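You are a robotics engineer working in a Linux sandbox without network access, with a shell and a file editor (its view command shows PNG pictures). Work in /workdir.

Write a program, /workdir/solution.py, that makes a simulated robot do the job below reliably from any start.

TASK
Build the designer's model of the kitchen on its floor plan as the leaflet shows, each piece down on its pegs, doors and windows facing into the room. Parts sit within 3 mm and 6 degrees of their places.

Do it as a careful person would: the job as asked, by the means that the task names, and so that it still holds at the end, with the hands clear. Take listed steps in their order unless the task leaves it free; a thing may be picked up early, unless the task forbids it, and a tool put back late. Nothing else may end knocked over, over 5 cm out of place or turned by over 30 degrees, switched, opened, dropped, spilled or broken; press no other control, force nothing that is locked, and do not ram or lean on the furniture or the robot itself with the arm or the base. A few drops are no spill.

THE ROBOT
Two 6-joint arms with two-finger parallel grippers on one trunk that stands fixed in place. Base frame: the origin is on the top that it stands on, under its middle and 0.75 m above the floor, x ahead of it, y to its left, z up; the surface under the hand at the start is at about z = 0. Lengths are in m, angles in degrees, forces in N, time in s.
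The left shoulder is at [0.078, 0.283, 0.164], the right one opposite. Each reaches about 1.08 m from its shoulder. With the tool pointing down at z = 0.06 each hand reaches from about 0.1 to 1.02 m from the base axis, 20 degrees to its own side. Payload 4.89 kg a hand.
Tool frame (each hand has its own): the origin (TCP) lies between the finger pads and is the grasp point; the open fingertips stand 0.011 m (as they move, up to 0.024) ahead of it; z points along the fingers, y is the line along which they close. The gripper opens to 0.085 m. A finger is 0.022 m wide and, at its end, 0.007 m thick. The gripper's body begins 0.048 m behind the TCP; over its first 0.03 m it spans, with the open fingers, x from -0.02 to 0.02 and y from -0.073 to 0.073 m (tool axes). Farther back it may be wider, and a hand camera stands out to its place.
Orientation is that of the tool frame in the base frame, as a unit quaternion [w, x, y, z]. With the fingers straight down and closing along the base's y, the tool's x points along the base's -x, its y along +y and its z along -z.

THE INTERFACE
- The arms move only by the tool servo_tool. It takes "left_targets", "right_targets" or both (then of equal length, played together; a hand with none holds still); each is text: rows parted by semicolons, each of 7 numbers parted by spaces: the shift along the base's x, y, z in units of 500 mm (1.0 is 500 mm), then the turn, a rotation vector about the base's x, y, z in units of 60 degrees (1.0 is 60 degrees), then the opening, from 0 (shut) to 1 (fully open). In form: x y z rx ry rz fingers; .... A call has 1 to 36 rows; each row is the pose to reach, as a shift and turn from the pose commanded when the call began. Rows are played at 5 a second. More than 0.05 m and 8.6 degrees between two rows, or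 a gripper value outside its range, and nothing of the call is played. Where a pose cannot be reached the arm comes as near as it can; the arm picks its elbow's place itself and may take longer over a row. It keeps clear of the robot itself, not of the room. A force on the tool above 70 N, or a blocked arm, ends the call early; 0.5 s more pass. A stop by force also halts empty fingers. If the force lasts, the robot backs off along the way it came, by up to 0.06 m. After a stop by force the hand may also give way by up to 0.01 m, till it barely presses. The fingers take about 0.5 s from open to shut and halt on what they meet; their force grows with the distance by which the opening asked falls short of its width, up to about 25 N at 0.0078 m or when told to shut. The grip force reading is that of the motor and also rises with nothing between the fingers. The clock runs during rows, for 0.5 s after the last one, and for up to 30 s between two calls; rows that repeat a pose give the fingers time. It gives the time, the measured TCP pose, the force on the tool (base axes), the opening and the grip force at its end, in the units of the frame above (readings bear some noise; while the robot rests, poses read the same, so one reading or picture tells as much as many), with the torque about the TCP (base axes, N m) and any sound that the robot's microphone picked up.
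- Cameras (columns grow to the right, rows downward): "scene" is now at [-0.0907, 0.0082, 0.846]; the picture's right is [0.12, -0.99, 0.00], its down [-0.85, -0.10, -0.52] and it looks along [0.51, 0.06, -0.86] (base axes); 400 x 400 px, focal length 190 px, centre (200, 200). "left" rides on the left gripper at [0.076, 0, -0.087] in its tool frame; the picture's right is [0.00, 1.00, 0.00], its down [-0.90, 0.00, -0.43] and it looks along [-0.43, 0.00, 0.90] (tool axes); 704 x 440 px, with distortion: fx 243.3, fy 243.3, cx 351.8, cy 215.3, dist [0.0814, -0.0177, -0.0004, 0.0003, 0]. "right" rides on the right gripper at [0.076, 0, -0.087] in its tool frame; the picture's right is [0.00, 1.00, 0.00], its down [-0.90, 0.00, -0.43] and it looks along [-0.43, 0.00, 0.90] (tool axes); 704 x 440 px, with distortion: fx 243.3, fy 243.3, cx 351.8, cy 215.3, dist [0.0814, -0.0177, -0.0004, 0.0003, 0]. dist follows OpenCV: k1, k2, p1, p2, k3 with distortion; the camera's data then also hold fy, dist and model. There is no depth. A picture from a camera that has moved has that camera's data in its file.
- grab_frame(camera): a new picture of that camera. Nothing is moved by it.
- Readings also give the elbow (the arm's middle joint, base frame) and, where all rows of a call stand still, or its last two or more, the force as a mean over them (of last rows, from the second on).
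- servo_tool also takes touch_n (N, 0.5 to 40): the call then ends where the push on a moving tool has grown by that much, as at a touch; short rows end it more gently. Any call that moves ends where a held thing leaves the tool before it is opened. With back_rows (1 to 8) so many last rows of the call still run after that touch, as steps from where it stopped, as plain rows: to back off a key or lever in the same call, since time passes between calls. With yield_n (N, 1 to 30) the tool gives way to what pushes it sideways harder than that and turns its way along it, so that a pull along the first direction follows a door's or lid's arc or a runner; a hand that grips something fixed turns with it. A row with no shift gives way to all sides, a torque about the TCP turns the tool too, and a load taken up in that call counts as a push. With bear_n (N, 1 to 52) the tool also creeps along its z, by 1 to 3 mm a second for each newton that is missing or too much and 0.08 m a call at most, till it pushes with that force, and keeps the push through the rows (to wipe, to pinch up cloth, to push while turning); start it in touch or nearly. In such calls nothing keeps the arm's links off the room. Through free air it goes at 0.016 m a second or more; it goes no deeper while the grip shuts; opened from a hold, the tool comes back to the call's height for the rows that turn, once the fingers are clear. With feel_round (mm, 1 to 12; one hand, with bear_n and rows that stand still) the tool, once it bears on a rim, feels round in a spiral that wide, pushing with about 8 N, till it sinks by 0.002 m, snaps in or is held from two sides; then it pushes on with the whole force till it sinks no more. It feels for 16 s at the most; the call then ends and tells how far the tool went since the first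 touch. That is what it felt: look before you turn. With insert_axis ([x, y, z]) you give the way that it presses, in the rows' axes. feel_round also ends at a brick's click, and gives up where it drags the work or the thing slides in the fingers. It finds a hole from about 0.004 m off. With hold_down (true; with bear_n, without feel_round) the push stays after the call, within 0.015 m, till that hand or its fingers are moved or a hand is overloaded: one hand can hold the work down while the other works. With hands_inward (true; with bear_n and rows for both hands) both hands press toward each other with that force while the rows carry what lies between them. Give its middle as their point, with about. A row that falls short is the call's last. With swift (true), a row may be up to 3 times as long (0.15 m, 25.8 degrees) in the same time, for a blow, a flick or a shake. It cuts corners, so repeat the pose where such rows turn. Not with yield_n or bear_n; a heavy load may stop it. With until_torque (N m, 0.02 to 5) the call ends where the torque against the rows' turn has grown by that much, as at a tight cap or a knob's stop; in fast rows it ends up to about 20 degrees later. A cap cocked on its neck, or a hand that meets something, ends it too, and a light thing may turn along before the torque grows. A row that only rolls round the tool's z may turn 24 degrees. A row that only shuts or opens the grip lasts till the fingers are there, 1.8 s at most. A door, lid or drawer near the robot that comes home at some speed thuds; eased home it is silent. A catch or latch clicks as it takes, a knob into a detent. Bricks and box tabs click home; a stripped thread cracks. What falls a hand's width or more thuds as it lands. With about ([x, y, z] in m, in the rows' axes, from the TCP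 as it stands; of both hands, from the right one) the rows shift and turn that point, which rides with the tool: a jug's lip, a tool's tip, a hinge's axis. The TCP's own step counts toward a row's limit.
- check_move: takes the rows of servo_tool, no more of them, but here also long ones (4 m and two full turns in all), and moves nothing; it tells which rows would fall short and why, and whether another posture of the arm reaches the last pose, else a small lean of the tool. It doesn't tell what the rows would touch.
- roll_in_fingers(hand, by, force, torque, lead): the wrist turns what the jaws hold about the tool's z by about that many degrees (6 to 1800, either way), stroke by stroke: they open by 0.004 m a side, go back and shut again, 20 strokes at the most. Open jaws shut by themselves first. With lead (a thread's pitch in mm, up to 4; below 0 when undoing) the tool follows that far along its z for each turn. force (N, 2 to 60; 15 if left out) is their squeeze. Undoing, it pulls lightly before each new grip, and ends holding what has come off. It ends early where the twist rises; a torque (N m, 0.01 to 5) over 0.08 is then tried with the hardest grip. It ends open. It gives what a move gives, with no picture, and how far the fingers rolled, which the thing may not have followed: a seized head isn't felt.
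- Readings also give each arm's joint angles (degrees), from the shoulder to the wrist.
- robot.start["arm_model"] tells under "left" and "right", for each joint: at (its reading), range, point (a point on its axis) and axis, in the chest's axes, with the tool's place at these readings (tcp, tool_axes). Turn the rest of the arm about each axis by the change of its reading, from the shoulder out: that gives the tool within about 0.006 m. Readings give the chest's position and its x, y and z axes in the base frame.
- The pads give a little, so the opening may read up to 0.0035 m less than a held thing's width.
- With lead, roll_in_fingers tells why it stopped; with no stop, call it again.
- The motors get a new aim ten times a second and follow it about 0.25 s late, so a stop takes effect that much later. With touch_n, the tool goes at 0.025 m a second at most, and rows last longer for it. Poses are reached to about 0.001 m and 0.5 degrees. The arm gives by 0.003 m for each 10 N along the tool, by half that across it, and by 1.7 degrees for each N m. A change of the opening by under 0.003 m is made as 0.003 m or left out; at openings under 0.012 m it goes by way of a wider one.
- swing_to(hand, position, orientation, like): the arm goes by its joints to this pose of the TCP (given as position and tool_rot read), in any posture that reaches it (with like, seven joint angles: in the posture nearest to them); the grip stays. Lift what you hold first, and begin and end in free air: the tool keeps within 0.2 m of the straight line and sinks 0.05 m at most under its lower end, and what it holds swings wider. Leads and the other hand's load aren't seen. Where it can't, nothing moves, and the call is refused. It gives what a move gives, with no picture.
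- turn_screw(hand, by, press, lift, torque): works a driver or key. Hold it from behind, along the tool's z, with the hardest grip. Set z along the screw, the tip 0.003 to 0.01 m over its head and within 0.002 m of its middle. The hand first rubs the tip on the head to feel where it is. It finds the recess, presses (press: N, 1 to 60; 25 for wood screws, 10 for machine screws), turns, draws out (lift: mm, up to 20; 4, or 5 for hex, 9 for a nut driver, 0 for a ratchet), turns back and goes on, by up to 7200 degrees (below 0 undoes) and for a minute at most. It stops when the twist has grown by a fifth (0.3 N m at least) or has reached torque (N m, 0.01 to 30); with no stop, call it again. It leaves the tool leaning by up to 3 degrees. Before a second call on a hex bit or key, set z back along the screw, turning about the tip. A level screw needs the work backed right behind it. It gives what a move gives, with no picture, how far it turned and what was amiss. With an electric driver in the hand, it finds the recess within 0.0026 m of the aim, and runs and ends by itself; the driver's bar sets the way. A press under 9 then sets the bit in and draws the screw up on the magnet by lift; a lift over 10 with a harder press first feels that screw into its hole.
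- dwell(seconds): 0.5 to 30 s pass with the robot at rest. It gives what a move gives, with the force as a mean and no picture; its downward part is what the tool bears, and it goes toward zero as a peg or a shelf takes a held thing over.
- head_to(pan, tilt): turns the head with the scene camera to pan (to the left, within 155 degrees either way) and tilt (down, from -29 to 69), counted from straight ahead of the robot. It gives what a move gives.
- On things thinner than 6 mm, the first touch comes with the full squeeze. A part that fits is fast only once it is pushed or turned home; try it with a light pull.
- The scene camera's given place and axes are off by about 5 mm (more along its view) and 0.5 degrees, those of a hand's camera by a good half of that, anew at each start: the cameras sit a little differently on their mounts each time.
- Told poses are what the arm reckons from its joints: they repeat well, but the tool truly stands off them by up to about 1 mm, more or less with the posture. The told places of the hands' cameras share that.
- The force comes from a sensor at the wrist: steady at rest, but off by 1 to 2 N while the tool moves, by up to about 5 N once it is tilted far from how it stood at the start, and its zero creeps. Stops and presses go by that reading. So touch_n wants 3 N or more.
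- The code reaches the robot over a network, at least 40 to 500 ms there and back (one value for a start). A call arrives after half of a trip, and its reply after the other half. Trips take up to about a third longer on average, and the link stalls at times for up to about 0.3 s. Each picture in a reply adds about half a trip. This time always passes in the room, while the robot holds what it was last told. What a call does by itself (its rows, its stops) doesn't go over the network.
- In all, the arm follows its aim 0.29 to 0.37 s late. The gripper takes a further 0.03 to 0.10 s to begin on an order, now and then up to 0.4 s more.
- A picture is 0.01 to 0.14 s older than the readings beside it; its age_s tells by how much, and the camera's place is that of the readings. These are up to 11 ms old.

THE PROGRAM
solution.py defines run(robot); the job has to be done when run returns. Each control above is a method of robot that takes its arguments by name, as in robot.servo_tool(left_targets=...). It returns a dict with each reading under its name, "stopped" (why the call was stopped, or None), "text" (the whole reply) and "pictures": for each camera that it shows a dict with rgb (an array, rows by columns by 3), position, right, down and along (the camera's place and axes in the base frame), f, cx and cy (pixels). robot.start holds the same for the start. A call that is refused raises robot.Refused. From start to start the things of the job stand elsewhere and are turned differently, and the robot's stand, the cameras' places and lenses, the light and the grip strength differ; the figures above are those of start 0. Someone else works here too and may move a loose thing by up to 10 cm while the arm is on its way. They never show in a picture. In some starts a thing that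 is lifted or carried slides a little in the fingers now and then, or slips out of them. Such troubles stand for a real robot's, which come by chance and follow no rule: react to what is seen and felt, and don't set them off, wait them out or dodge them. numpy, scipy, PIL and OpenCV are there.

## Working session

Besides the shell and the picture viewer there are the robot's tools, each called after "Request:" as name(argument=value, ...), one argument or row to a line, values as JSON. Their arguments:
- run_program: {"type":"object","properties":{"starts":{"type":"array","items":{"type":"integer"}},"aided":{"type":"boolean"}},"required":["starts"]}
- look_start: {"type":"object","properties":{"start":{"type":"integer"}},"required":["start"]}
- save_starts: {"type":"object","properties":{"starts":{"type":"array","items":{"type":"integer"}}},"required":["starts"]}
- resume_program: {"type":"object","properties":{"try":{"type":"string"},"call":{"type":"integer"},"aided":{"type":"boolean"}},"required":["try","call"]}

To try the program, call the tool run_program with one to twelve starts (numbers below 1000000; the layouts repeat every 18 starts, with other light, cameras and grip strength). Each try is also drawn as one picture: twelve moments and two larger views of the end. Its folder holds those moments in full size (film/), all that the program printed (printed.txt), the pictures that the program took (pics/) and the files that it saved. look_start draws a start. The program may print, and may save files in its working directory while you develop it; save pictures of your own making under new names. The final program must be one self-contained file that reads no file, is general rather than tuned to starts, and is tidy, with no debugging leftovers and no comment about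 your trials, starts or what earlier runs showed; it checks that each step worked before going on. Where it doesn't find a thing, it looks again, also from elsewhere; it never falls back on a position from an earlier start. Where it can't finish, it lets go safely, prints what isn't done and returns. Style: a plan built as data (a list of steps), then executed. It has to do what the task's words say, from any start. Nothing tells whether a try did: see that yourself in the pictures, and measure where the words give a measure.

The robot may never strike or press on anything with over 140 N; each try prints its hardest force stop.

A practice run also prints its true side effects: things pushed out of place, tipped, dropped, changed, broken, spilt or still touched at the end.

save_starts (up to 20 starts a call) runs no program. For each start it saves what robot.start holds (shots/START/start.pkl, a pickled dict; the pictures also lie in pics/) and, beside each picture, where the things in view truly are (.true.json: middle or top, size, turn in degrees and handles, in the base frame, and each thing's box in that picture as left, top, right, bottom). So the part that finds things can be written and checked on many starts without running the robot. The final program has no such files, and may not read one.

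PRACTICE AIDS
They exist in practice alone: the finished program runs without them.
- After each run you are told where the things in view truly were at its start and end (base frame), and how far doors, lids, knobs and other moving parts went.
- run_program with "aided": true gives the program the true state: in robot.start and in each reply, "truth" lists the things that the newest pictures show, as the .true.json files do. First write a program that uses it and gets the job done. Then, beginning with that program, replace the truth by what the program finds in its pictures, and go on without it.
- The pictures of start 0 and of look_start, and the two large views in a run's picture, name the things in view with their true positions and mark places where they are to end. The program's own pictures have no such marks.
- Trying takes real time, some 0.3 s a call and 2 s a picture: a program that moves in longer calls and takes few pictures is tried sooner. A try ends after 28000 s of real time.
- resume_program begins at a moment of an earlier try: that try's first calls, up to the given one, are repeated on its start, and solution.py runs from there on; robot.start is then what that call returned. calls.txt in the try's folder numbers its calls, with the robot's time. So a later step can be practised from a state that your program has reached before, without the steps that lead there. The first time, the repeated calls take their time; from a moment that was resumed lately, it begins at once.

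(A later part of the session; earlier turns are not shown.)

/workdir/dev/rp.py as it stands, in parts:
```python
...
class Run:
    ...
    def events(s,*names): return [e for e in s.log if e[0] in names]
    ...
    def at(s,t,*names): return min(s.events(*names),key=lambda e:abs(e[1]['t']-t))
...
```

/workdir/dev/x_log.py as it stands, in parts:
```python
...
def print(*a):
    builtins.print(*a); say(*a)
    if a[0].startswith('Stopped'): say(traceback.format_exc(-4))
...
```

View /workdir/o.png

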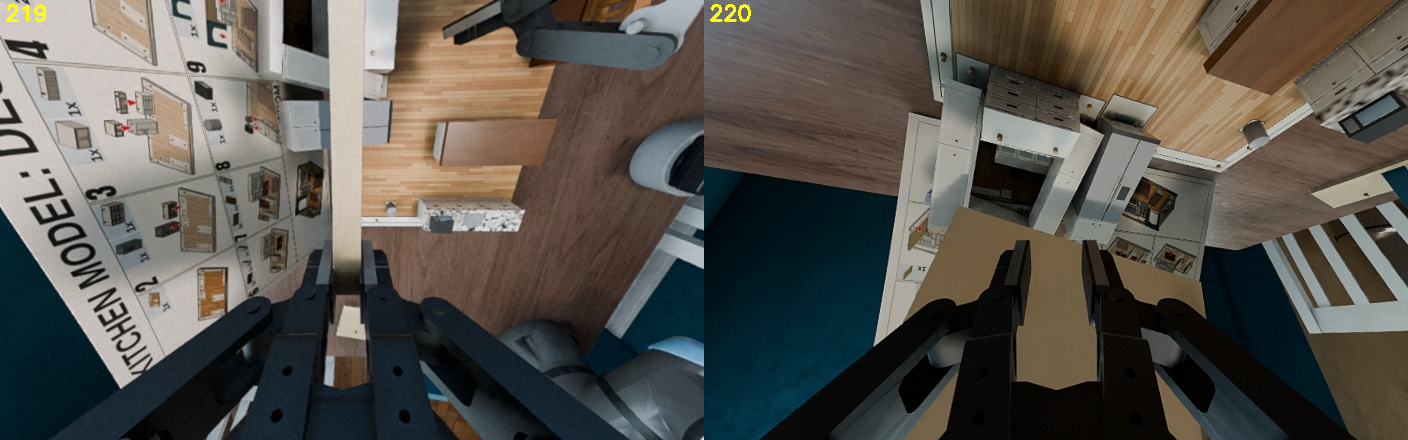

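```bash
cd /workdir && for r in runs/02[5-9]* runs/030*; do [ -f $r/trace.txt ] && awk -v R=$(basename $r) '/PICK/{on=($0~/hutch wall|window wall|range wall|wall /)&&($0!~/knee|cabinet/); if(on){printf "\n%s %s %s %s %s %s %s %s:", R,$1,$3,$4,$5,$10,$12,$14}} on&&/sight/{for(i=1;i<=NF;i++) if($i=="slid"){split($(i+1),a,/[][,]+/); printf " %s", a[6]}}' $r/trace.txt; done | cut -c1-200; echo; cat dev/m_grip.py
```

```text
027_start18 1440 hutch wall left [103.0,0.0,125.0] 0 -1.06: -1.8 -2.3 -2.4 -2.4
027_start18 1612 patio door wall contact lean merit: -0.0 0.4 0.2 0.0 -0.1 -0.0 0.1 -0.2 0.0 0.1 0.4 0.3
027_start18 1769 window wall right [0.0,0.0,95.0] 0 0.97: 0.0 0.1 -0.1 0.0
027_start19 1332 hutch wall left [-103.0,0.0,125.0] 0 -1.06: 1.8 1.9 2.1 2.4
027_start19 1479 patio door wall contact lean merit: -0.1 -0.1 0.3 0.0
027_start19 1570 window wall right [0.0,0.0,95.0] 0 0.97: 0.0 0.4 0.1 -0.2 -0.1
027_start21 1778 hutch wall left [-103.0,0.0,125.0] 0 -1.06: 0.7 0.9 0.9 1.0
027_start21 1944 patio door wall contact lean merit: 0.1 0.3 0.4 -0.0
027_start21 2040 window wall right [0.0,0.0,95.0] 0 0.97: 0.0 -0.2 -0.1 0.0
030_start10 2539 hutch wall left [-103.0,0.0,125.0] 0 -1.06: 0.2 0.7 0.6 0.8
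030_start10 2733 patio door wall contact lean merit: -0.1 0.1 0.1 -0.0
030_start10 2826 window wall right [0.0,0.0,95.0] 0 0.97: 0.0 0.2 -0.1 -0.0
030_start13 1759 hutch wall left [-103.0,0.0,125.0] 0 -1.06: 10.2
030_start14 1692 hutch wall left [103.0,0.0,125.0] 0 -1.06: -4.1
030_start15 1508 hutch wall left [103.0,0.0,125.0] 0 -1.06: 0.2 -0.3 -0.4 -0.4
030_start15 1666 patio door wall contact lean merit: 0.2 0.2 0.3 0.0
030_start15 1761 window wall right [0.0,0.0,95.0] 0 0.97: 0.0 0.1 -0.1 -0.1
030_start16 1546 hutch wall left [-103.0,0.0,125.0] 0 -1.06: 0.6 0.7 0.8 0.9
030_start16 1702 patio door wall contact lean merit: 0.1 0.2 0.4 0.5 0.5 0.0
030_start16 1834 window wall right [0.0,0.0,95.0] 0 0.97: -0.0 0.4 -0.0 0.0
030_start24 1523 hutch wall left [103.0,0.0,125.0] 0 -1.06: -1.7 -2.1 -1.9 -2.1
030_start24 1664 patio door wall contact lean merit: 0.1 0.1 0.1 0.1 0.0
030_start24 1761 window wall right [0.0,0.0,95.0] 0 0.97: 0.0 -0.3 0.1 -0.1



# ----------------------------------------------------------------------------
# Grips
# ----------------------------------------------------------------------------

WIDEST_GRIP = 0.0795
DEPTHS = np.array([0.5, 1.7, 2.8, 4, 5.4, 6.5, 8, 10, 12.5, 15, 18, 21, 25, 30]) * MM
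LEANS = (0, 12, -12, 22, -22, 33, -33, 45, -45, 57, -57)
PAD = np.array([(x, 0, -back) for x in range(-10, 11, 2) for back in range(1, 37, 2)]) * MM
# How far the open pads stand off the piece, how far the fingers keep from other things, and the cost of that.
SPACINGS = ((8 * MM, 6 * MM, 0.0), (5 * MM, 4 * MM, 0.15), (3 * MM, 2.5 * MM, 0.4))
# How far the hand keeps from the robot itself, which may refuse the smaller gaps, and the cost of that.
SELF_GAPS = ((9 * MM, 0.0), (SELF_GAP, 0.3), (-3 * MM, 1.5))
LEAST_GAP, USUAL_SLIDE, MOST_LEAN = 1.5 * MM, 7 * MM, 61


@dataclass(eq=False)
class Grip:
    """A way to hold a piece, in the piece's frame."""
    tool: np.ndarray
    width: float
    contact: np.ndarray      # the middle of the area that the pads touch
    spread: float            # that area's mean radius
    shallow: float           # how much less of a slide it would stand than the deepest grip

    def merit(self, kind, frames):
        """How good the grip is for a piece that is taken and put down in these poses."""
        leans = np.degrees(np.arccos(np.clip([-frame[2, :3] @ self.tool[:3, 2] for frame in frames], -1, 1)))
        lever = max(np.linalg.norm(frame[:2, :3] @ (self.contact - kind.middle)) for frame in frames)
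        strain = 8 * kind.half.prod() * lever / self.spread / 0.003
        merit = 1 - self.shallow - strain - min(lever, 0.03) / 0.04 - ((leans / 30) ** 2).sum() / 8
        return merit if leans.max() < MOST_LEAN else -np.inf


@functools.lru_cache(maxsize=None)
def grips_for(kind, up):
    """The grips across a piece that rests with this axis of its own pointing up."""
    up, grips = np.array(up, float), []
    lows, highs = kind.blocks.middles - kind.blocks.halves, kind.blocks.middles + kind.blocks.halves
    for closing in (*np.eye(3), *-np.eye(3)):
        if closing @ up or 2 * abs(closing @ kind.half) > WIDEST_GRIP:
            continue
        side, axis = np.cross(closing, up), np.abs(closing).argmax()
        reach, height = abs(side @ kind.half), 2 * abs(up @ kind.half)
        offsets = [0] if kind.round and up[2] else np.arange(-(reach // 0.005), reach // 0.005 + 1) * 0.005
        for lean, offset, depth in itertools.product(LEANS, offsets, DEPTHS):
            if depth + 11 * MM * abs(np.sin(np.radians(lean))) > height - LEAST_GAP:
                continue
            along = turn(lean * closing) @ -up
            tips = pose(kind.middle + (height / 2 - depth) * up + offset * side,
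                        np.column_stack([np.cross(closing, along), closing, along]))
            points = apply(tips, PAD)
            over = np.delete((points[:, None] > lows) & (points[:, None] < highs), axis, axis=2).all(2)
            if not over.any():
                continue
            low, high = lows[over.any(0), axis].min(), highs[over.any(0), axis].max()
            touched = points[(over & (lows[:, axis] < low + MM)).any(1) & (over & (highs[:, axis] > high - MM)).any(1)]
            if len(touched) >= 15:
                tips[axis, 3] = (low + high) / 2
                shallow = 2 * (np.exp(-depth / USUAL_SLIDE) - np.exp((LEAST_GAP - height) / USUAL_SLIDE))
                grips.append(Grip(tips @ pose(-fingertip_reach(high - low) * Z), high - low, touched.mean(0),
                                  np.sqrt(touched.var(0).sum()), shallow))
    return grips


def corner_grips(kind):
    """Grips on two opposite edges of a small piece that stands: just good enough to move it to a better place."""
    width, depth, height = kind.size
    blade = Kind(kind.name, (np.hypot(width, depth), 10, height), ())
    diagonals = [flat_pose(0, 0, 0, np.degrees(np.arctan2(side * depth, width))) for side in (1, -1)]
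    return [replace(grip, tool=diagonal @ grip.tool, contact=apply(diagonal, grip.contact))
            for diagonal in diagonals for grip in grips_for(blade, tuple(Z)) if grip.width > 11 * MM]


@dataclass(eq=False)
class Transfer:
    """How a piece gets to a goal: the arm, its grip and openings, and where the other arm waits."""
    arm: Arm
    grip: Grip
    turn: np.ndarray         # which of the piece's equal poses the grip counts from
    goal: np.ndarray
    opening: float
    release: float
    park: np.ndarray

    def tool_at(self, piece):
        return piece.pose @ self.turn @ self.grip.tool


def hand_fits(tool, widths, things):
    """Whether the hand has room at a pose with its fingers at these widths, and on the way straight up."""
    return (all(hand_at(tool, width).gap(things, LEAST_GAP) >= LEAST_GAP for width in widths)
            and all(hand_at(shifted(tool, rise * Z), max(widths)).gap(things, LEAST_GAP) >= LEAST_GAP
                    for rise in np.arange(0.015, 0.15, 0.015)))


def transfers(piece, grips, goals, arms, may_park, things, focus, shunned):
    """The ways to move a piece to one of the goals, which differ only in place and yaw; the best first.

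    Of equal ways, that one comes first which ends with the hand's camera nearest to the focus.
    """
    kind, goals, options = piece.kind, np.array(goals), []
    turns = [flat_pose(0, 0, 0, yaw) for yaw in (range(0, 180, 30) if kind.round and piece.up[2] else (0,))]
    frames = [*piece.pose @ turns, *goals]
    around = {margin: things.widened(margin - LEAST_GAP) + BOUNDS for _, margin, _ in SPACINGS}
    for grip in grips:
        offsets = np.linalg.norm((goals @ grip.tool @ np.r_[CAMERA_AT, 1])[:, :2] - focus[:2], axis=1)
        merit = grip.merit(kind, (piece.pose, goals[0])) - 0.1 * offsets.min()
        choices = tuple(np.argsort(offsets)[:24])
        for index, arm, (standoff, margin, cost), (self_gap, risk) in itertools.product(range(len(turns)), arms, SPACINGS, SELF_GAPS):
            if merit > -2.5 and grip.width + 2 * standoff <= FULL_OPENING + MM:
                options.append((merit - cost - risk - 0.3 * (arm.shoulder[1] * piece.middle[1] < 0), grip, index, arm,
                                min(grip.width + 2 * standoff, FULL_OPENING), margin, self_gap, choices))

    @functools.lru_cache(maxsize=None)
    def roomy_goals(grip, release, choices):
        if hand_at(grip.tool, grip.width)[2:].gap(kind.solid, 2 * MM) < 2 * MM:
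            return []
        return [k for k in choices if hand_fits(goals[k] @ grip.tool, (grip.width, release), around[SPACINGS[-1][1]])]

    @functools.lru_cache(maxsize=None)
    def own_gap(arm, grip, index, opening, number):
        """The robot's least gap to itself where it grips the piece at one of the frames, if it gets there."""
        park, tool = arm.other.parks[number], frames[index] @ grip.tool
        laden = Room(arm, things, park, kind.solid.at(inv(grip.tool)), opening, SELF_GAPS[-1][0])
        if (laden.reaches(tool) and laden.reaches(shifted(tool, 0.035 * Z))
                and Room(arm, things, park).reaches(shifted(tool, 0.055 * Z))):
            return min(gap for at in (tool, shifted(tool, 0.035 * Z)) for gap in laden.own_gaps(at, arm.posture(at)))
        return -np.inf

    @functools.lru_cache(maxsize=None)
    def roomy_start(grip, index, opening, margin):
        return hand_fits(frames[index] @ grip.tool, (grip.width, opening), around[margin])

    for _, grip, index, arm, opening, margin, self_gap, choices in sorted(options, key=lambda option: -option[0]):
        tool, release = frames[index] @ grip.tool, min(opening, grip.width + 8 * MM)
        if (not (roomy_start(grip, index, opening, margin) and roomy_goals(grip, release, choices))
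                or arm.posture(tool).slack < 0
                or any(arm is former and np.allclose(tool, spoilt, atol=reach) for former, spoilt, reach in shunned)):
            continue
        for k, number in itertools.product(roomy_goals(grip, release, choices), range(len(PARKS))):
            if (own_gap(arm, grip, index, opening, number) > self_gap
                    and own_gap(arm, grip, len(turns) + k, release, number) > max(self_gap, SELF_GAP) and may_park(arm, number)):
                yield Transfer(arm, grip, turns[index], goals[k], opening, release, arm.other.parks[number])
                break


def tips_toward_upright(piece):
    """The attitudes that one tip of the hand can give a lying piece, those nearest to upright first."""
    def tippable(up, new_up):
        return not up @ new_up and 2 * abs(np.cross(up, new_up) @ piece.kind.half) <= WIDEST_GRIP

    ups = [up for up in (Z, X, -X, Y, -Y) if tippable(piece.up, up)]
    ups.sort(key=lambda up: (not up[2], not tippable(up, Z), abs(up @ piece.kind.half)))
    return [turn(90 * np.cross(up, Z)) for up in ups]
```

```bash
cd /workdir && cat dev/m_kit.py
```

```text
# ----------------------------------------------------------------------------
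# The kit and the plan, in mm.  The floor plan's frame lies under the plate's middle, with x to the
# right and y to the back wall; a piece's frame lies under its middle and, once built, has those axes.
# ----------------------------------------------------------------------------

PLATE_SPAN, PLATE_TOP, SHEET_INSET, PEG = (-178, 178, -131, 131), 20, 0.85, 6
NEAR, RIGHT, LEFT = (0, -1, 0), (1, 0, 0), (-1, 0, 0)


def pair(x, y, about=(0, 0)):
    return (about[0] - x, about[1] - y), (about[0] + x, about[1] + y)


def peg_boxes(places, height):
    return Boxes.spanning(*[(x - 2, x + 2, y - 2, y + 2, height, height + PEG) for x, y in places])


def spots(columns, rows, width, height):
    """Marks of one size on a face, as seen from outside: to the right of its middle line, and up."""
    return tuple((x, y, width, height) for x in columns for y in rows)


@dataclass(frozen=True, eq=False)
class Kind:
    """A kind of piece."""
    name: str
    size: tuple
    holes: tuple
    pegs: tuple = ()
    front: tuple = None      # the side with doors or windows
    marks: tuple = ()        # the dark knobs, seams and panes on that side
    parts: tuple = ()        # its blocks, if it is more than one plain block
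    fittings: tuple = ()     # what else stands out from it
    lopsided: bool = False   # it has no front, but its pegs or blocks tell one end from the other
    speckled: bool = None    # whether it is, where that alone tells it from another kind
    round: bool = False
    racked: bool = False     # it comes standing on a peg strip

    def half(self):
        return np.multiply(self.size, MM / 2)

    def middle(self):
        return self.half * Z

    def hole_points(self):
        return np.array([(x, y, 0) for x, y in self.holes]) * MM

    def blocks(self):
        x, y, z = self.size
        return Boxes.spanning(*(self.parts or [(-x / 2, x / 2, -y / 2, y / 2, 0, z)]))

    def solid(self):
        return self.blocks + peg_boxes(self.pegs, self.size[2]) + Boxes.spanning(*self.fittings)

    def outline(self):
        if self.round:
            return Outline.of_drum(self.half[0], (self.size[2] - 1) * MM)
        return Outline.of_blocks(self.blocks, self.solid)

    @property
    def free_turns(self):
        """The turns about its upright axis that leave it the same."""
        return range(0, 360, 30) if self.round else (0,) if self.front or self.lopsided else (0, 180)


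CHEST = Kind("drawer chest", (79, 33, 50), pair(25, 0), pair(25, 0, (0, 7.5)), NEAR,
             spots((-19.7, 19.7), (12, 26.3, 40.6), 8, 2))
FRIDGE = Kind("fridge", (50, 42, 98), pair(14, 0), pair(14, 0), NEAR, ((-14, 60.5, 10, 16), (-4, 51, 1, 94)))
NICHE = Kind("beadboard niche", (79, 18, 27), pair(25, 0), pair(25, 0), NEAR,
             spots(range(-36, 37, 4), (13.5,), 0.5, 27))
CUPBOARD = Kind("fridge cupboard", (50, 42, 32), pair(14, 0), (), NEAR, spots((-4, 4), (5.7,), 2, 2) + ((0, 16, 0.3, 30),))
PANTRY = Kind("pantry", (27, 33, 125), pair(0, 8), ((0, 0),), NEAR, spots((0,), (43.5, 55.5), 2, 2))
CHINA = Kind("china cupboard", (79, 22, 47), pair(25, 0, (0, 2)), (), NEAR,
             spots((-29.6, -9.9, 9.9, 29.6), (23.5,), 13.5, 40))
CROWN = Kind("crown molding", (136, 33, 12), pair(54.5, 0), speckled=False)
KNEE_WALL = Kind("knee wall", (106, 20, 58), pair(35, 0), pair(35, 0))
ISLAND_BASE = Kind("island base", (48, 118, 43), pair(0, 40), pair(0, 40), RIGHT,
                   spots((-38.7, 0, 38.7), (36.6,), 6.5, 2) + spots((-38.7, 0, 38.7), (27.5,), 2, 2))
SINK_UNIT = Kind("sink unit", (32, 133, 41), pair(0, 45), pair(0, 45), RIGHT,
                 spots((-49.8, -16.6, 16.6, 49.8), (34.8,), 6, 2) + spots((-49.8, -16.6, 16.6, 49.8), (25.7,), 2, 2))
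BALUSTRADE = Kind("balustrade", (106, 12, 52), pair(35, 0), lopsided=True,
                  parts=((-41, 53, -6, 6, 42.5, 52), (-53, 53, -7, 7, 0, 10), (-53, -41, -6, 6, 10, 58)),
                  fittings=((-41, 52, -2, 2, 10, 42.5),))
ISLAND_TOP = Kind("island top", (55, 126, 10), pair(0, 40))
COUNTER = Kind("sink counter", (34, 135, 10), pair(0, 45), pair(0, 7, (-2, 48)), lopsided=True, speckled=True,
               fittings=((-15, -1, -2, 2, 10, 24),))
BIN = Kind("pedal bin", (16, 16, 23), ((0, 0),), round=True)
MICROWAVE = Kind("microwave", (20, 28, 17), pair(0, 7), (), RIGHT,
                 spots((-13.2, 6, 13.2), (8.5,), 1.6, 17) + spots((0,), (1, 16), 28, 2))
ARCH = Kind("arch", (116, 12, 140), pair(48, 0), racked=True,
            parts=((-58, 58, -6, 6, 113, 140), (-58, -38, -6, 6, 0, 113), (38, 58, -6, 6, 0, 113)),
            fittings=((-38, 38, -5.5, 5.5, 100, 113),))
HUTCH_WALL = Kind("hutch wall", (224, 12, 140), pair(85, 0), racked=True)
PATIO_WALL = Kind("patio door wall", (12, 236, 125), pair(0, 90), (), LEFT, spots((-27, 27), (56.5,), 50, 99), racked=True)
WINDOW_WALL = Kind("window wall", (12, 236, 110), pair(0, 90), (), RIGHT, spots((-75.5, -45.5, -15.5), (80,), 26, 32),
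                   racked=True)


@dataclass(frozen=True, eq=False)
class Step:
    """Put a piece of a kind down on its pegs, with its frame at a point of the floor plan's frame."""
    number: int              # the leaflet's; steps of one number may come in any order
    kind: Kind
    at: tuple

    @property
    def pose(self):
        return pose(np.multiply(self.at, MM))

    @property
    def footprint(self):
        (x, y, _), (width, depth, _) = self.at, self.kind.size
        return x - width / 2, x + width / 2, y - depth / 2, y + depth / 2

    def rests_on(self, other):
        return other.at[2] < self.at[2] and self.kind.blocks.at(self.pose).gap(other.kind.solid.at(other.pose)) < -MM


PLAN = [
    Step(2, CHEST, (89.4, 95.3, 20)),
    Step(2, FRIDGE, (-6, 90.8, 20)),
    Step(3, NICHE, (89.4, 102.8, 70)),
    Step(3, CUPBOARD, (-6, 90.8, 118)),
    Step(4, PANTRY, (35, 95.3, 20)),
    Step(4, CHINA, (89.4, 100.8, 97)),
    Step(4, PANTRY, (143.9, 95.3, 20)),
    Step(5, CROWN, (89.4, 95.3, 145)),
    Step(6, KNEE_WALL, (104.6, -109, 20)),
    Step(6, ISLAND_BASE, (-32.8, -55.2, 20)),
    Step(6, SINK_UNIT, (-140.6, -51.2, 20)),
    Step(7, BALUSTRADE, (104.6, -109, 78)),
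    Step(7, ISLAND_TOP, (-32.8, -55.2, 63)),
    Step(7, COUNTER, (-140.6, -51.2, 61)),
    Step(8, BIN, (-139.8, 61.8, 20)),
    Step(8, MICROWAVE, (-142.6, -3.2, 71)),
    Step(9, HUTCH_WALL, (59.3, 119, 20)),
    Step(9, ARCH, (-113.3, 119, 20)),
    Step(10, PATIO_WALL, (165.1, -6, 20)),
    Step(10, WINDOW_WALL, (-165.1, -6, 20)),
]
```

```bash
cd /workdir && export OMP_NUM_THREADS=1 OPENBLAS_NUM_THREADS=1; cat dev/build.sh; cat dev/m_base.py | sed -n 1,71p; cat dev/m_body.py; cat > dev/u21.py <<'E'
from rp import *
R=Run('030_start13')
e=R.at(1797,'lifted'); print(e[1]['t']); a=e[1]['arms']['left']; print({k:v for k,v in a['reading'].items() if k.startswith('left')})
e=R.at(1789,'note'); p=[p for p in e[1]['loose'] if p['kind']=='hutch wall'][0]; print(np.round(p['pose'],5).tolist()); print({k:v for k,v in e[1]['arms']['left']['reading'].items() if k.startswith('left')})
print(np.round(a['aim']@a['load']['hold'],5).tolist())
for r in '027_start18 027_start19 027_start21 030_start10 030_start13 030_start14 030_start15 030_start16 030_start24'.split():
    R=Run(r)
    for e in R.events('sight_load'):
        a=e[1]['arms']['left']
        if a['load'] and a['load']['name']=='hutch wall':
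            print(r,{k[5:]:v for k,v in a['reading'].items() if k in('left_gripper_force','left_contact_force','left_torque','left_width')}); break
E
python dev/u21.py
```

```text
#!/bin/bash
# usage: build.sh [extra files]; concatenates the modules into solution.py
cd /workdir/dev
cat $(for m in base solid body view kit floor face detect arm plan grip site move find hand work; do [ -f m_$m.py ] && echo m_$m.py; done) "$@" > ../solution.py
python -c "import ast;ast.parse(open('/workdir/solution.py').read())"
import collections
import contextlib
import functools
import heapq
import itertools
from dataclasses import dataclass, field, replace

import cv2
import numpy as np
from scipy import ndimage
from scipy.spatial.transform import Rotation

# ----------------------------------------------------------------------------
# Geometry.  A pose is a 4 x 4 matrix; lengths are in m and angles in degrees.
# ----------------------------------------------------------------------------

MM = 0.001
X, Y, Z = np.eye(3)


def turn(rotvec):
    return Rotation.from_rotvec(np.radians(rotvec)).as_matrix()


def rotvec_of(matrix):
    return np.degrees(Rotation.from_matrix(matrix[:3, :3]).as_rotvec())


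def pose(position=(0, 0, 0), axes=np.eye(3)):
    result = np.eye(4)
    result[:3, :3], result[:3, 3] = axes, position
    return result


def flat_pose(x, y, z, yaw):
    return pose((x, y, z), turn(yaw * Z))


def inv(frame):
    return pose(-frame[:3, :3].T @ frame[:3, 3], frame[:3, :3].T)


def apply(frame, points):
    return np.asarray(points) @ frame[:3, :3].T + frame[:3, 3]


def shifted(frame, shift):
    return pose(frame[:3, 3] + shift, frame[:3, :3])


def yaw_of(frame):
    return np.degrees(np.arctan2(frame[1, 0], frame[0, 0]))


def wrap(angle):
    return (angle + 180) % 360 - 180


def unit(vectors):
    return vectors / np.maximum(np.linalg.norm(vectors, axis=-1, keepdims=True), 1e-12)


def cross(a, b):
    return np.array([a[1] * b[2] - a[2] * b[1], a[2] * b[0] - a[0] * b[2], a[0] * b[1] - a[1] * b[0]])


def spaced(start, end, step):
    """Points from start to end, at most a step apart."""
    way = np.subtract(end, start)
    count = max(int(np.ceil(np.sqrt(way @ way) / step)), 1)
    return start + np.arange(count + 1)[:, None] / count * way


# ----------------------------------------------------------------------------
# The robot's shape
# ----------------------------------------------------------------------------

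DOWN = np.diag([-1.0, 1.0, -1.0])
FULL_OPENING = 0.085
WRIST_BEHIND_TCP, WRIST_ASIDE, WRIST_LINK = 0.242, 0.134, 0.1
UPPER_ARM, FOREARM, FOLDED_ARM, SHOULDER_SWEEP, BASE_RADIUS = 0.425, 0.392, 0.113, 0.24, 0.079
CAMERA_AT = np.array([0.076, 0, -0.087])
HEAD_POST = Boxes.spanning((-160, 35, -45, 45, 0, 60), (-160, -48, -14, 14, 0, 900))


def tool_pose(position, yaw, lean=(0, 0, 0)):
    """The tool pointing down, turned by yaw and then leaned by a rotation vector."""
    return pose(position, turn(lean) @ turn(yaw * Z) @ DOWN)


def fingertip_reach(width):
    """How far the fingertips stand ahead of the TCP at an opening."""
    return np.sqrt(0.0571 ** 2 - (0.0376 - (FULL_OPENING - width) / 2) ** 2) - 0.0323


@functools.lru_cache(maxsize=None)
def hand_boxes(width_mm):
    """The gripper in the tool frame: the two pads first, the camera and its stalk last."""
    half, tip = width_mm / 2, fingertip_reach(width_mm * MM) / MM
    knee = (59, -62 - 0.58 * half)
    bars = [((half + 3.5, tip - 34.5), (half + 3.5, tip - 3.5), 7, 22),
            ((half + 10, tip - 40), (half + 10, tip - 9), 6, 15),
            ((half + 8, tip - 43), (half + 24.5, tip - 52), 13, 28),
            ((half + 7.5, tip - 44), (12.7, -79), 12, 39),
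            ((half + 24.5, tip - 52), knee, 13, 28),
            (knee, (30, -86), 14, 20)]
    boxes = Boxes()
    for start, end, thickness, breadth in bars:
        for side in (1, -1):
            ends = np.array([(0, side * y, z) for y, z in (start, end)]) * MM
            way = unit(ends[1] - ends[0])
            size = breadth * MM, thickness * MM, np.linalg.norm(ends[1] - ends[0]) + thickness * MM
            boxes += Boxes(ends.mean(0), np.column_stack([X, np.cross(way, X), way]), np.divide(size, 2))
    return boxes + Boxes.spanning((-15, 15, -22, 22, -104, -49), (-15, 15, -42, 42, -104, -66),
                                  (-38, 38, -38, 38, -160, -102), (-58, -37, -17, 17, -123, -82),
                                  (37, 66, -4, 4, -126, -104), (62, 97, -12, 12, -118, -81))


def hand_at(tool, width):
    return hand_boxes(round(width / MM)).at(tool)


def tubes(*parts):
    """Balls along tubes, each given by its two ends and its radius."""
    chains = [spaced(start, end, 0.5 * radius) for start, end, radius in parts]
    return Balls(np.vstack(chains), np.repeat([part[2] for part in parts], [len(chain) for chain in chains]))


class Posture:
    """How an arm stands, elbow up, for a tool pose: its plane's heading, its wrist's twist and its links.

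    The slack is the reach that it has to spare; below zero, the pose is out of reach.
    """

    def __init__(self, shoulder, tool):
        inward = -np.sign(shoulder[1])
        self.shoulder, self.along = shoulder, tool[:3, 2]
        self.wrist = tool[:3, 3] - WRIST_BEHIND_TCP * self.along
        x, y, _ = self.wrist - shoulder
        radius = np.hypot(x, y)
        heading = np.arctan2(y, x) - inward * np.arcsin(WRIST_ASIDE / max(radius, WRIST_ASIDE))
        across = np.array([-np.sin(heading), np.cos(heading), 0])
        self.heading, self.aside, self.hinge = np.degrees(heading), inward * across, unit(cross(self.along, across))
        self.twist = np.degrees(np.arctan2(-self.hinge @ tool[:3, 1], -self.hinge @ tool[:3, 0]))
        self.fore_end = self.wrist - WRIST_LINK * self.hinge - WRIST_ASIDE * self.aside
        length = np.linalg.norm(self.fore_end - shoulder)
        chord = (self.fore_end - shoulder) / length
        self.slack = min(radius - WRIST_ASIDE, length - FOLDED_ARM, UPPER_ARM + FOREARM - length)
        part = min((length ** 2 + UPPER_ARM ** 2 - FOREARM ** 2) / (2 * length), UPPER_ARM)
        self.elbow = shoulder + part * chord + np.sqrt(UPPER_ARM ** 2 - part ** 2) * cross(chord, across)

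    def link(self, start, end, *parts):
        """Tubes on a link, each given in mm by how far along and aside its two ends lie, and by its radius."""
        axes = np.array([unit(end - start), self.aside]) * MM
        return tubes(*((start + first @ axes, start + last @ axes, radius * MM) for first, last, radius in parts))

    def foot(self):
        return self.link(self.shoulder, self.shoulder - Z, ((0, 0), (44, 0), 87), ((128, 0), (135, 0), 100))

    def upper(self):
        return self.link(self.shoulder, self.elbow, ((-12, 132), (50, 143), 80), ((115, 139), (320, 139), 46),
                         ((395, 164), (411, 116), 82))

    def fore(self):
        return self.link(self.elbow, self.fore_end, ((-11, 25), (67, 5), 65), ((110, 5), (295, 7), 40),
                         ((332, -4), (408, 7), 60))

    def outer(self):
        """The three links of the wrist."""
        fore_end, wrist = self.fore_end, self.wrist
        return tubes((fore_end + 0.05 * self.aside, fore_end + 0.115 * self.aside, 0.04),
                     (wrist - (WRIST_LINK + 0.026) * self.hinge, wrist, 0.041),
                     (wrist - 0.026 * self.along, wrist + 0.08 * self.along, 0.041))

    def moving(self):
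        return self.upper + self.fore + self.outer

    @property
    def links(self):
        return self.foot + self.moving
1797.0
{'left_position': [0.4761, 0.3901, 0.1545], 'left_tool_rot': [0.003, 0.097, 0.995, 0.0], 'left_contact_force': [-0.3, 0.0, -2.6], 'left_torque': [-0.04, -0.23, 0.01], 'left_width': 0.0119, 'left_gripper_force': 33.9, 'left_joint angles': [-14.7, -6.7, 0.0, 125.7, 119.3, 89.9, -25.8], 'left_elbow': [0.0139, 0.4011, 0.5859], "left joints allow a turn about the tool's z of": [150.0, -200.0]}
[[-0.9815, -0.19147, -0.0, 0.37268], [0.19147, -0.9815, -1e-05, 0.41005], [0.0, -1e-05, 1.0, 0.008], [0.0, 0.0, 0.0, 1.0]]
{'left_position': [0.4758, 0.3898, 0.1908], 'left_tool_rot': [0.0, 0.097, 0.995, 0.0], 'left_contact_force': [-0.4, 0.2, -0.3], 'left_torque': [-0.03, -0.06, 0.03], 'left_width': 0.0284, 'left_gripper_force': 0.0, 'left_joint angles': [-14.6, -9.1, 0.0, 121.7, 112.7, 90.0, -25.7], 'left_elbow': [-0.0032, 0.3961, 0.5839], "left joints allow a turn about the tool's z of": [150.0, -200.0]}
[[-0.98142, -0.19186, -0.00209, 0.37332], [0.19186, -0.98142, 0.0002, 0.41031], [-0.00209, -0.00021, 1.0, 0.0197], [0.0, 0.0, 0.0, 1.0]]
027_start18 {'contact_force': [0.0, 0.0, -1.9], 'torque': [0.16, 0.02, 0.0], 'width': 0.012, 'gripper_force': 33.9}
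027_start19 {'contact_force': [-0.3, 0.7, -2.1], 'torque': [0.1, -0.05, -0.02], 'width': 0.0119, 'gripper_force': 28.6}
027_start21 {'contact_force': [1.2, -0.1, -0.6], 'torque': [0.23, 0.2, 0.01], 'width': 0.012, 'gripper_force': 29.0}
030_start10 {'contact_force': [0.4, -0.7, -1.6], 'torque': [0.27, 0.05, 0.02], 'width': 0.012, 'gripper_force': 31.4}
030_start13 {'contact_force': [0.1, 0.3, -2.3], 'torque': [0.13, 0.05, 0.01], 'width': 0.0119, 'gripper_force': 33.7}
030_start14 {'contact_force': [0.1, 0.5, -3.4], 'torque': [0.13, 0.02, 0.0], 'width': 0.012, 'gripper_force': 24.3}
030_start15 {'contact_force': [-0.2, 0.6, -1.6], 'torque': [0.14, -0.04, 0.01], 'width': 0.0122, 'gripper_force': 45.1}
030_start16 {'contact_force': [0.7, 1.0, -1.8], 'torque': [0.03, 0.06, -0.04], 'width': 0.012, 'gripper_force': 33.7}
030_start24 {'contact_force': [0.4, 0.5, -1.7], 'torque': [0.16, 0.07, 0.0], 'width': 0.012, 'gripper_force': 35.0}
```

```bash
cd /workdir && ls dev/x_* && cat dev/x_res*.py 2>/dev/null | head -60; cat dev/m_site.py
```

```text
dev/x_cal.py
dev/x_close.py
dev/x_known.py
dev/x_log.py
dev/x_peg.py
dev/x_peg2.py
dev/x_post.py
dev/x_probe.py
dev/x_survey.py


# ----------------------------------------------------------------------------
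# What stands on the table
# ----------------------------------------------------------------------------

PLATE = Boxes.spanning((*PLATE_SPAN, 0, PLATE_TOP))
PLATE_PEGS = Boxes.spanning((*PLATE_SPAN, PLATE_TOP, PLATE_TOP + PEG))
TABLE_SPAN, TABLE_EDGE = (-0.2, 0.8, -0.66, 0.66), -0.1
MOST_VIEWS, TALL = 50, 60


@functools.lru_cache(maxsize=None)
def model_outline(built):
    """The plate, the footprints that are still bare, and the pieces of the steps that are done."""
    bare = [step.footprint for step in PLAN if step.at[2] == PLATE_TOP and step not in built]
    plate = plate_outline(bare)
    plate.solid = PLATE
    return sum((step.kind.outline.at(step.pose) for step in built), plate)


class Site:
    def __init__(self, floor, leaflet, views):
        self.floor, self.leaflet, self.views = floor, LEAFLET_SOLID.at(leaflet), views
        self.built, self.loose, self.bare_racks = (), [], Boxes()
        self.doubtful = []       # weak finds, which may be worth a closer look
        self.phantoms = []       # finds that a closer look proved false
        self.lost = []           # pieces that have gone from where they were
        self.alarms = []         # the kinds that seemed to have moved, and from where
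        self.suspects = set()    # the built steps whose pieces may have left their places
        self.floor_lost = self.searched = False

    @property
    def model(self):
        return model_outline(self.built)

    def sights(self, but=None):
        """What may hide something from a camera."""
        return self.leaflet + self.model.solid.at(self.floor) + solid_of(p for p in self.loose if p is not but)

    def things(self, but=None):
        """What an arm has to keep clear of."""
        racks = sum((piece.rack for piece in self.loose), self.bare_racks)
        return self.sights(but) + racks + PLATE_PEGS.at(self.floor) + HEAD_POST

    def missing(self):
        """The kinds of the pieces that are neither built nor known to lie somewhere."""
        kinds = [step.kind for step in PLAN if step not in self.built]
        for piece in self.loose:
            kinds.remove(piece.kind)
        return kinds

    def wanted(self, needed):
        """The missing kinds that can't wait: the needed one, those that were lost, and those tall enough to be run into."""
        return [kind for kind in self.missing()
                if kind is needed or kind.size[2] > TALL or any(piece.kind is kind for piece in self.lost)]

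    def on_plate(self, point):
        return PLATE.at(self.floor).distances(point * [1, 1, 0]).min() < 10 * MM

    def may_be(self, piece):
        """Whether a find is a new one, and stands where there is room for it."""
        model = sum((step.kind.blocks.at(step.pose) for step in self.built), PLATE).at(self.floor)
        return (piece.middle[0] > TABLE_EDGE and piece.fits_among(self.loose)
                and not piece.overlaps(self.leaflet + model + HEAD_POST)
                and not any(false.kind is piece.kind and np.linalg.norm(false.middle - piece.middle) < 12 * MM
                            for false in self.phantoms))

    def candidates(self, kind, grid, lying):
        """Where the views suggest a piece of a kind: as it is laid out or, with lying, in any other way."""
        rests = [(RACK_TOP * kind.racked, np.eye(3))]
        if lying:
            rests += itertools.product((0, (PLATE_TOP + 2) * MM), (np.eye(3), turn(90 * X), turn(90 * Y)))
        former = [piece for piece in self.lost if piece.kind is kind]
        fallen, found = any(piece.tumbled for piece in former), []
        for index, (level, attitude) in enumerate(rests):
            pieces = [Piece(kind, frame, level=index == 0, tumbled=fallen or index > 0)
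                      for frame in guesses(kind, self.views, grid, level, attitude)]
            pieces = [p for p in pieces if self.may_be(p) and (level > RACK_TOP) == self.on_plate(p.middle)]
            found += pieces[:5 if lying else 14]
        for piece in former:
            if np.linalg.norm(piece.middle[:2] - grid.mean((0, 1))) < 0.05:
                found += filter(self.may_be, self.perches(piece))
        return with_variants(found)

    def perches(self, piece):
        """How a piece may have come to rest right under its last pose: flat, or tilted by a peg."""
        kind, things = piece.kind, self.things() + BOUNDS
        tilts = np.degrees(np.arctan(PEG * MM / kind.half[[1, 0]]))[:, None] * [X, Y]
        for tilt, x, y in itertools.product((0 * X, *tilts, *-tilts), (0, -7 * MM, 7 * MM), (0, -7 * MM, 7 * MM)):
            frame = nudged(piece.pose @ pose(kind.middle), np.r_[x, y, 0, tilt]) @ pose(-kind.middle)
            drops = np.arange(-2 * MM, kind.solid.at(frame).corners()[..., 2].min() + 2 * MM, 4 * MM)
            rests = (Piece(kind, shifted(frame, -drop * Z), level=False, tumbled=piece.tumbled) for drop in drops)
            yield from itertools.islice((rest for rest in rests if rest.solid.gap(things) < 2 * MM), 2)

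    def detect(self, span, lying):
        """Look through the views for the missing pieces in a span of the table."""
        grid, wanted = grid_over(*span), self.missing()
        candidates = [piece for kind in dict.fromkeys(wanted) for piece in self.candidates(kind, grid, lying)]
        chosen, self.doubtful = choose_pieces(candidates, wanted, self.views, self.sights(), self.may_be)
        for piece in chosen:
            piece.sure = piece.share > SURE_SHARE
        self.loose += chosen

    def refit(self, piece, views):
        """Give a piece that pose near its own which some views bear out best."""
        self.loose.remove(piece)
        kind, others = piece.kind, self.sights()
        grid = grid_over(*span_round(piece.middle, kind.half.max() + 0.06))
        places = guesses(kind, views, grid, max(piece.middle[2] - abs(piece.up @ kind.half), 0), piece.attitude, 6)
        rivals = with_variants(replace(piece, pose=place, faced=False) for place in [piece.pose, *places])
        for find in [piece, *rivals]:
            fit_loose(find, views, others)
            find.share *= self.may_be(find)
        best = max(rivals, key=lambda rival: rival.share * (np.linalg.norm(rival.middle - piece.middle) < 0.05))
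        if best.share > piece.share + 0.02:
            vars(piece).update(vars(best))
        self.loose.append(piece)

    def next_unsure(self):
        """The tallest find that wants a closer look, else the best weak one of a missing kind; or None."""
        unsure = [piece for piece in self.loose if not piece.sure]
        if unsure:
            return max(unsure, key=lambda piece: piece.middle[2])
        for piece in self.doubtful:
            if piece.share > FAINT_SHARE and piece.kind in self.missing() and self.may_be(piece):
                self.loose.append(piece)
                return piece
        return None

    def headroom(self):
        """The height over which a hand can meet no piece whose place is still unknown."""
        kinds = self.missing() + [piece.kind for piece in self.loose if not piece.sure]
        return max((kind.size[2] * MM + 0.035 for kind in kinds), default=0.0)

    def take(self, piece):
        self.loose = [other for other in self.loose if other is not piece]
        self.bare_racks += piece.rack
        for view in self.views:
            view.free &= view.uncovered([piece.solid])

    def lose(self, piece):
        """Give up what was known of a piece's place, and the views that still show it there."""
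        self.views = []
        self.take(piece)
        self.lost.append(piece)

    def doubt(self, piece):
        """Keep a piece's place only as a guess, which fresh views have to bear out."""
        self.lose(piece)
        self.loose.append(piece)
        piece.sure = False

    def note(self, view):
        """Keep a view, and let it confirm and sharpen the poses of the loose pieces near it."""
        def near(piece, reach):
            return piece.sure and np.linalg.norm(piece.middle - view.eye) < reach and nearest_views([view], piece.middle, 1)

        excused = [kind for kind, eye in self.alarms if np.linalg.norm(eye - view.eye) < 0.02]
        moved = [piece for piece in self.loose
                 if piece.kind not in excused and near(piece, 0.34) and has_moved(piece, view, self.sights(piece))]
        for piece in moved:
            self.alarms.append((piece.kind, view.eye))
            self.doubt(piece)
        self.views = self.views[1 - MOST_VIEWS:] + [view]
        if moved:
            raise Trouble(f"the {moved[0].kind.name} isn't where it was")
        for piece in self.loose:
            if near(piece, 0.27):
                fit_loose(piece, self.views, self.sights(piece))

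    def fit_model(self, views, floor, cargo=Boxes()):
        others = cargo.grown(2 * MM) + self.leaflet + solid_of(self.loose)
        return fit_pose(self.model, views, floor, (3 * MM, 3 * MM, MM, 0.2, 0.2, 1), (6, 4, 2.5, 1.5, 1.5), others)

    def register(self, view, cargo, follow):
        """Move a view's camera to where the model says that it is; with follow, move the model first.

        Returns the move, and suspects the built pieces whose edges don't show.
        """
        fit = self.fit_model([view], self.floor, cargo)
        self.floor_lost = fit.share < 0.5
        if self.floor_lost:
            raise Trouble("the floor plan isn't where it was")
        end = len(self.model.points)
        for step in reversed(self.built):
            start = end - len(step.kind.outline.points)
            hits, end = fit.hits[(start <= fit.index) & (fit.index < end)], start
            if len(hits) >= 40 and hits.mean() < 0.25:
                self.suspects.add(step)
        if follow:
            self.floor = flat_pose(*fit.pose[:2, 3], 0, yaw_of(fit.pose))
        move = self.floor @ inv(fit.pose)
        view.camera = move @ view.camera
        return move

    def find_floor(self, views):
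        """Find the plate again, near where it was."""
        size = np.ptp(np.reshape(PLATE_SPAN, (2, 2)), axis=1)
        places = spot_tops(views, grid_over(*span_round(self.floor[:3, 3], 0.34)), PLATE_TOP * MM, *size, 6)
        places = [place @ flat_pose(0, 0, 0, 180 * (place[:3, 0] @ self.floor[:3, 0] < 0)) for place in places]
        fit = max((self.fit_model(views, place) for place in [self.floor, *places]), key=lambda fit: fit.share)
        self.floor, self.floor_lost = flat_pose(*fit.pose[:2, 3], 0, yaw_of(fit.pose)), fit.share < 0.5

    def blind_spots(self, arms):
        """Bare places round the plate, those that the views show least first."""
        spots = np.array([(x, y + self.floor[1, 3], 0.015) for x in np.arange(-0.03, 0.71, 0.04) for y in np.arange(-0.52, 0.53, 0.04)])
        spots = spots[np.min([np.linalg.norm(spots[:, :2] - arm.shoulder[:2], axis=1) for arm in arms], axis=0) > 0.12]
        spots = spots[self.things().distances(spots * [1, 1, 0]).min(0) > 0.015]
        seen = sum((view.shows(view.project(spots)) * ~self.sights().hide(view.eye, spots)
                    / ((spots - view.eye) ** 2).sum(1) for view in self.views), np.zeros(len(spots)))
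        return spots[np.argsort(seen)]

    def resting_places(self, piece, attitude):
        """Poses for a piece in an attitude, on bare places near it that leave room for the fingers."""
        half = np.abs(attitude @ piece.kind.half)
        spots = np.array([(x, y, 0) for x in np.arange(0.275, 0.7, 0.025) for y in np.arange(-0.5, 0.51, 0.025)])
        things = self.things(piece)
        room = things.distances(spots + 10 * MM * Z).min(0) - np.hypot(*half[:2])
        awkward = np.linalg.norm(spots - piece.middle, axis=1) + 5 * np.maximum(0.045 - room, 0)
        resting = pose(half[2] * Z, attitude) @ pose(-piece.kind.middle)
        places = [flat_pose(*spot, yaw) @ resting for spot in spots[np.argsort(awkward)[:24:4]] for yaw in range(0, 360, 30)]
        return [place for place in places if piece.kind.solid.at(place).gap(things) > 0.012]
```

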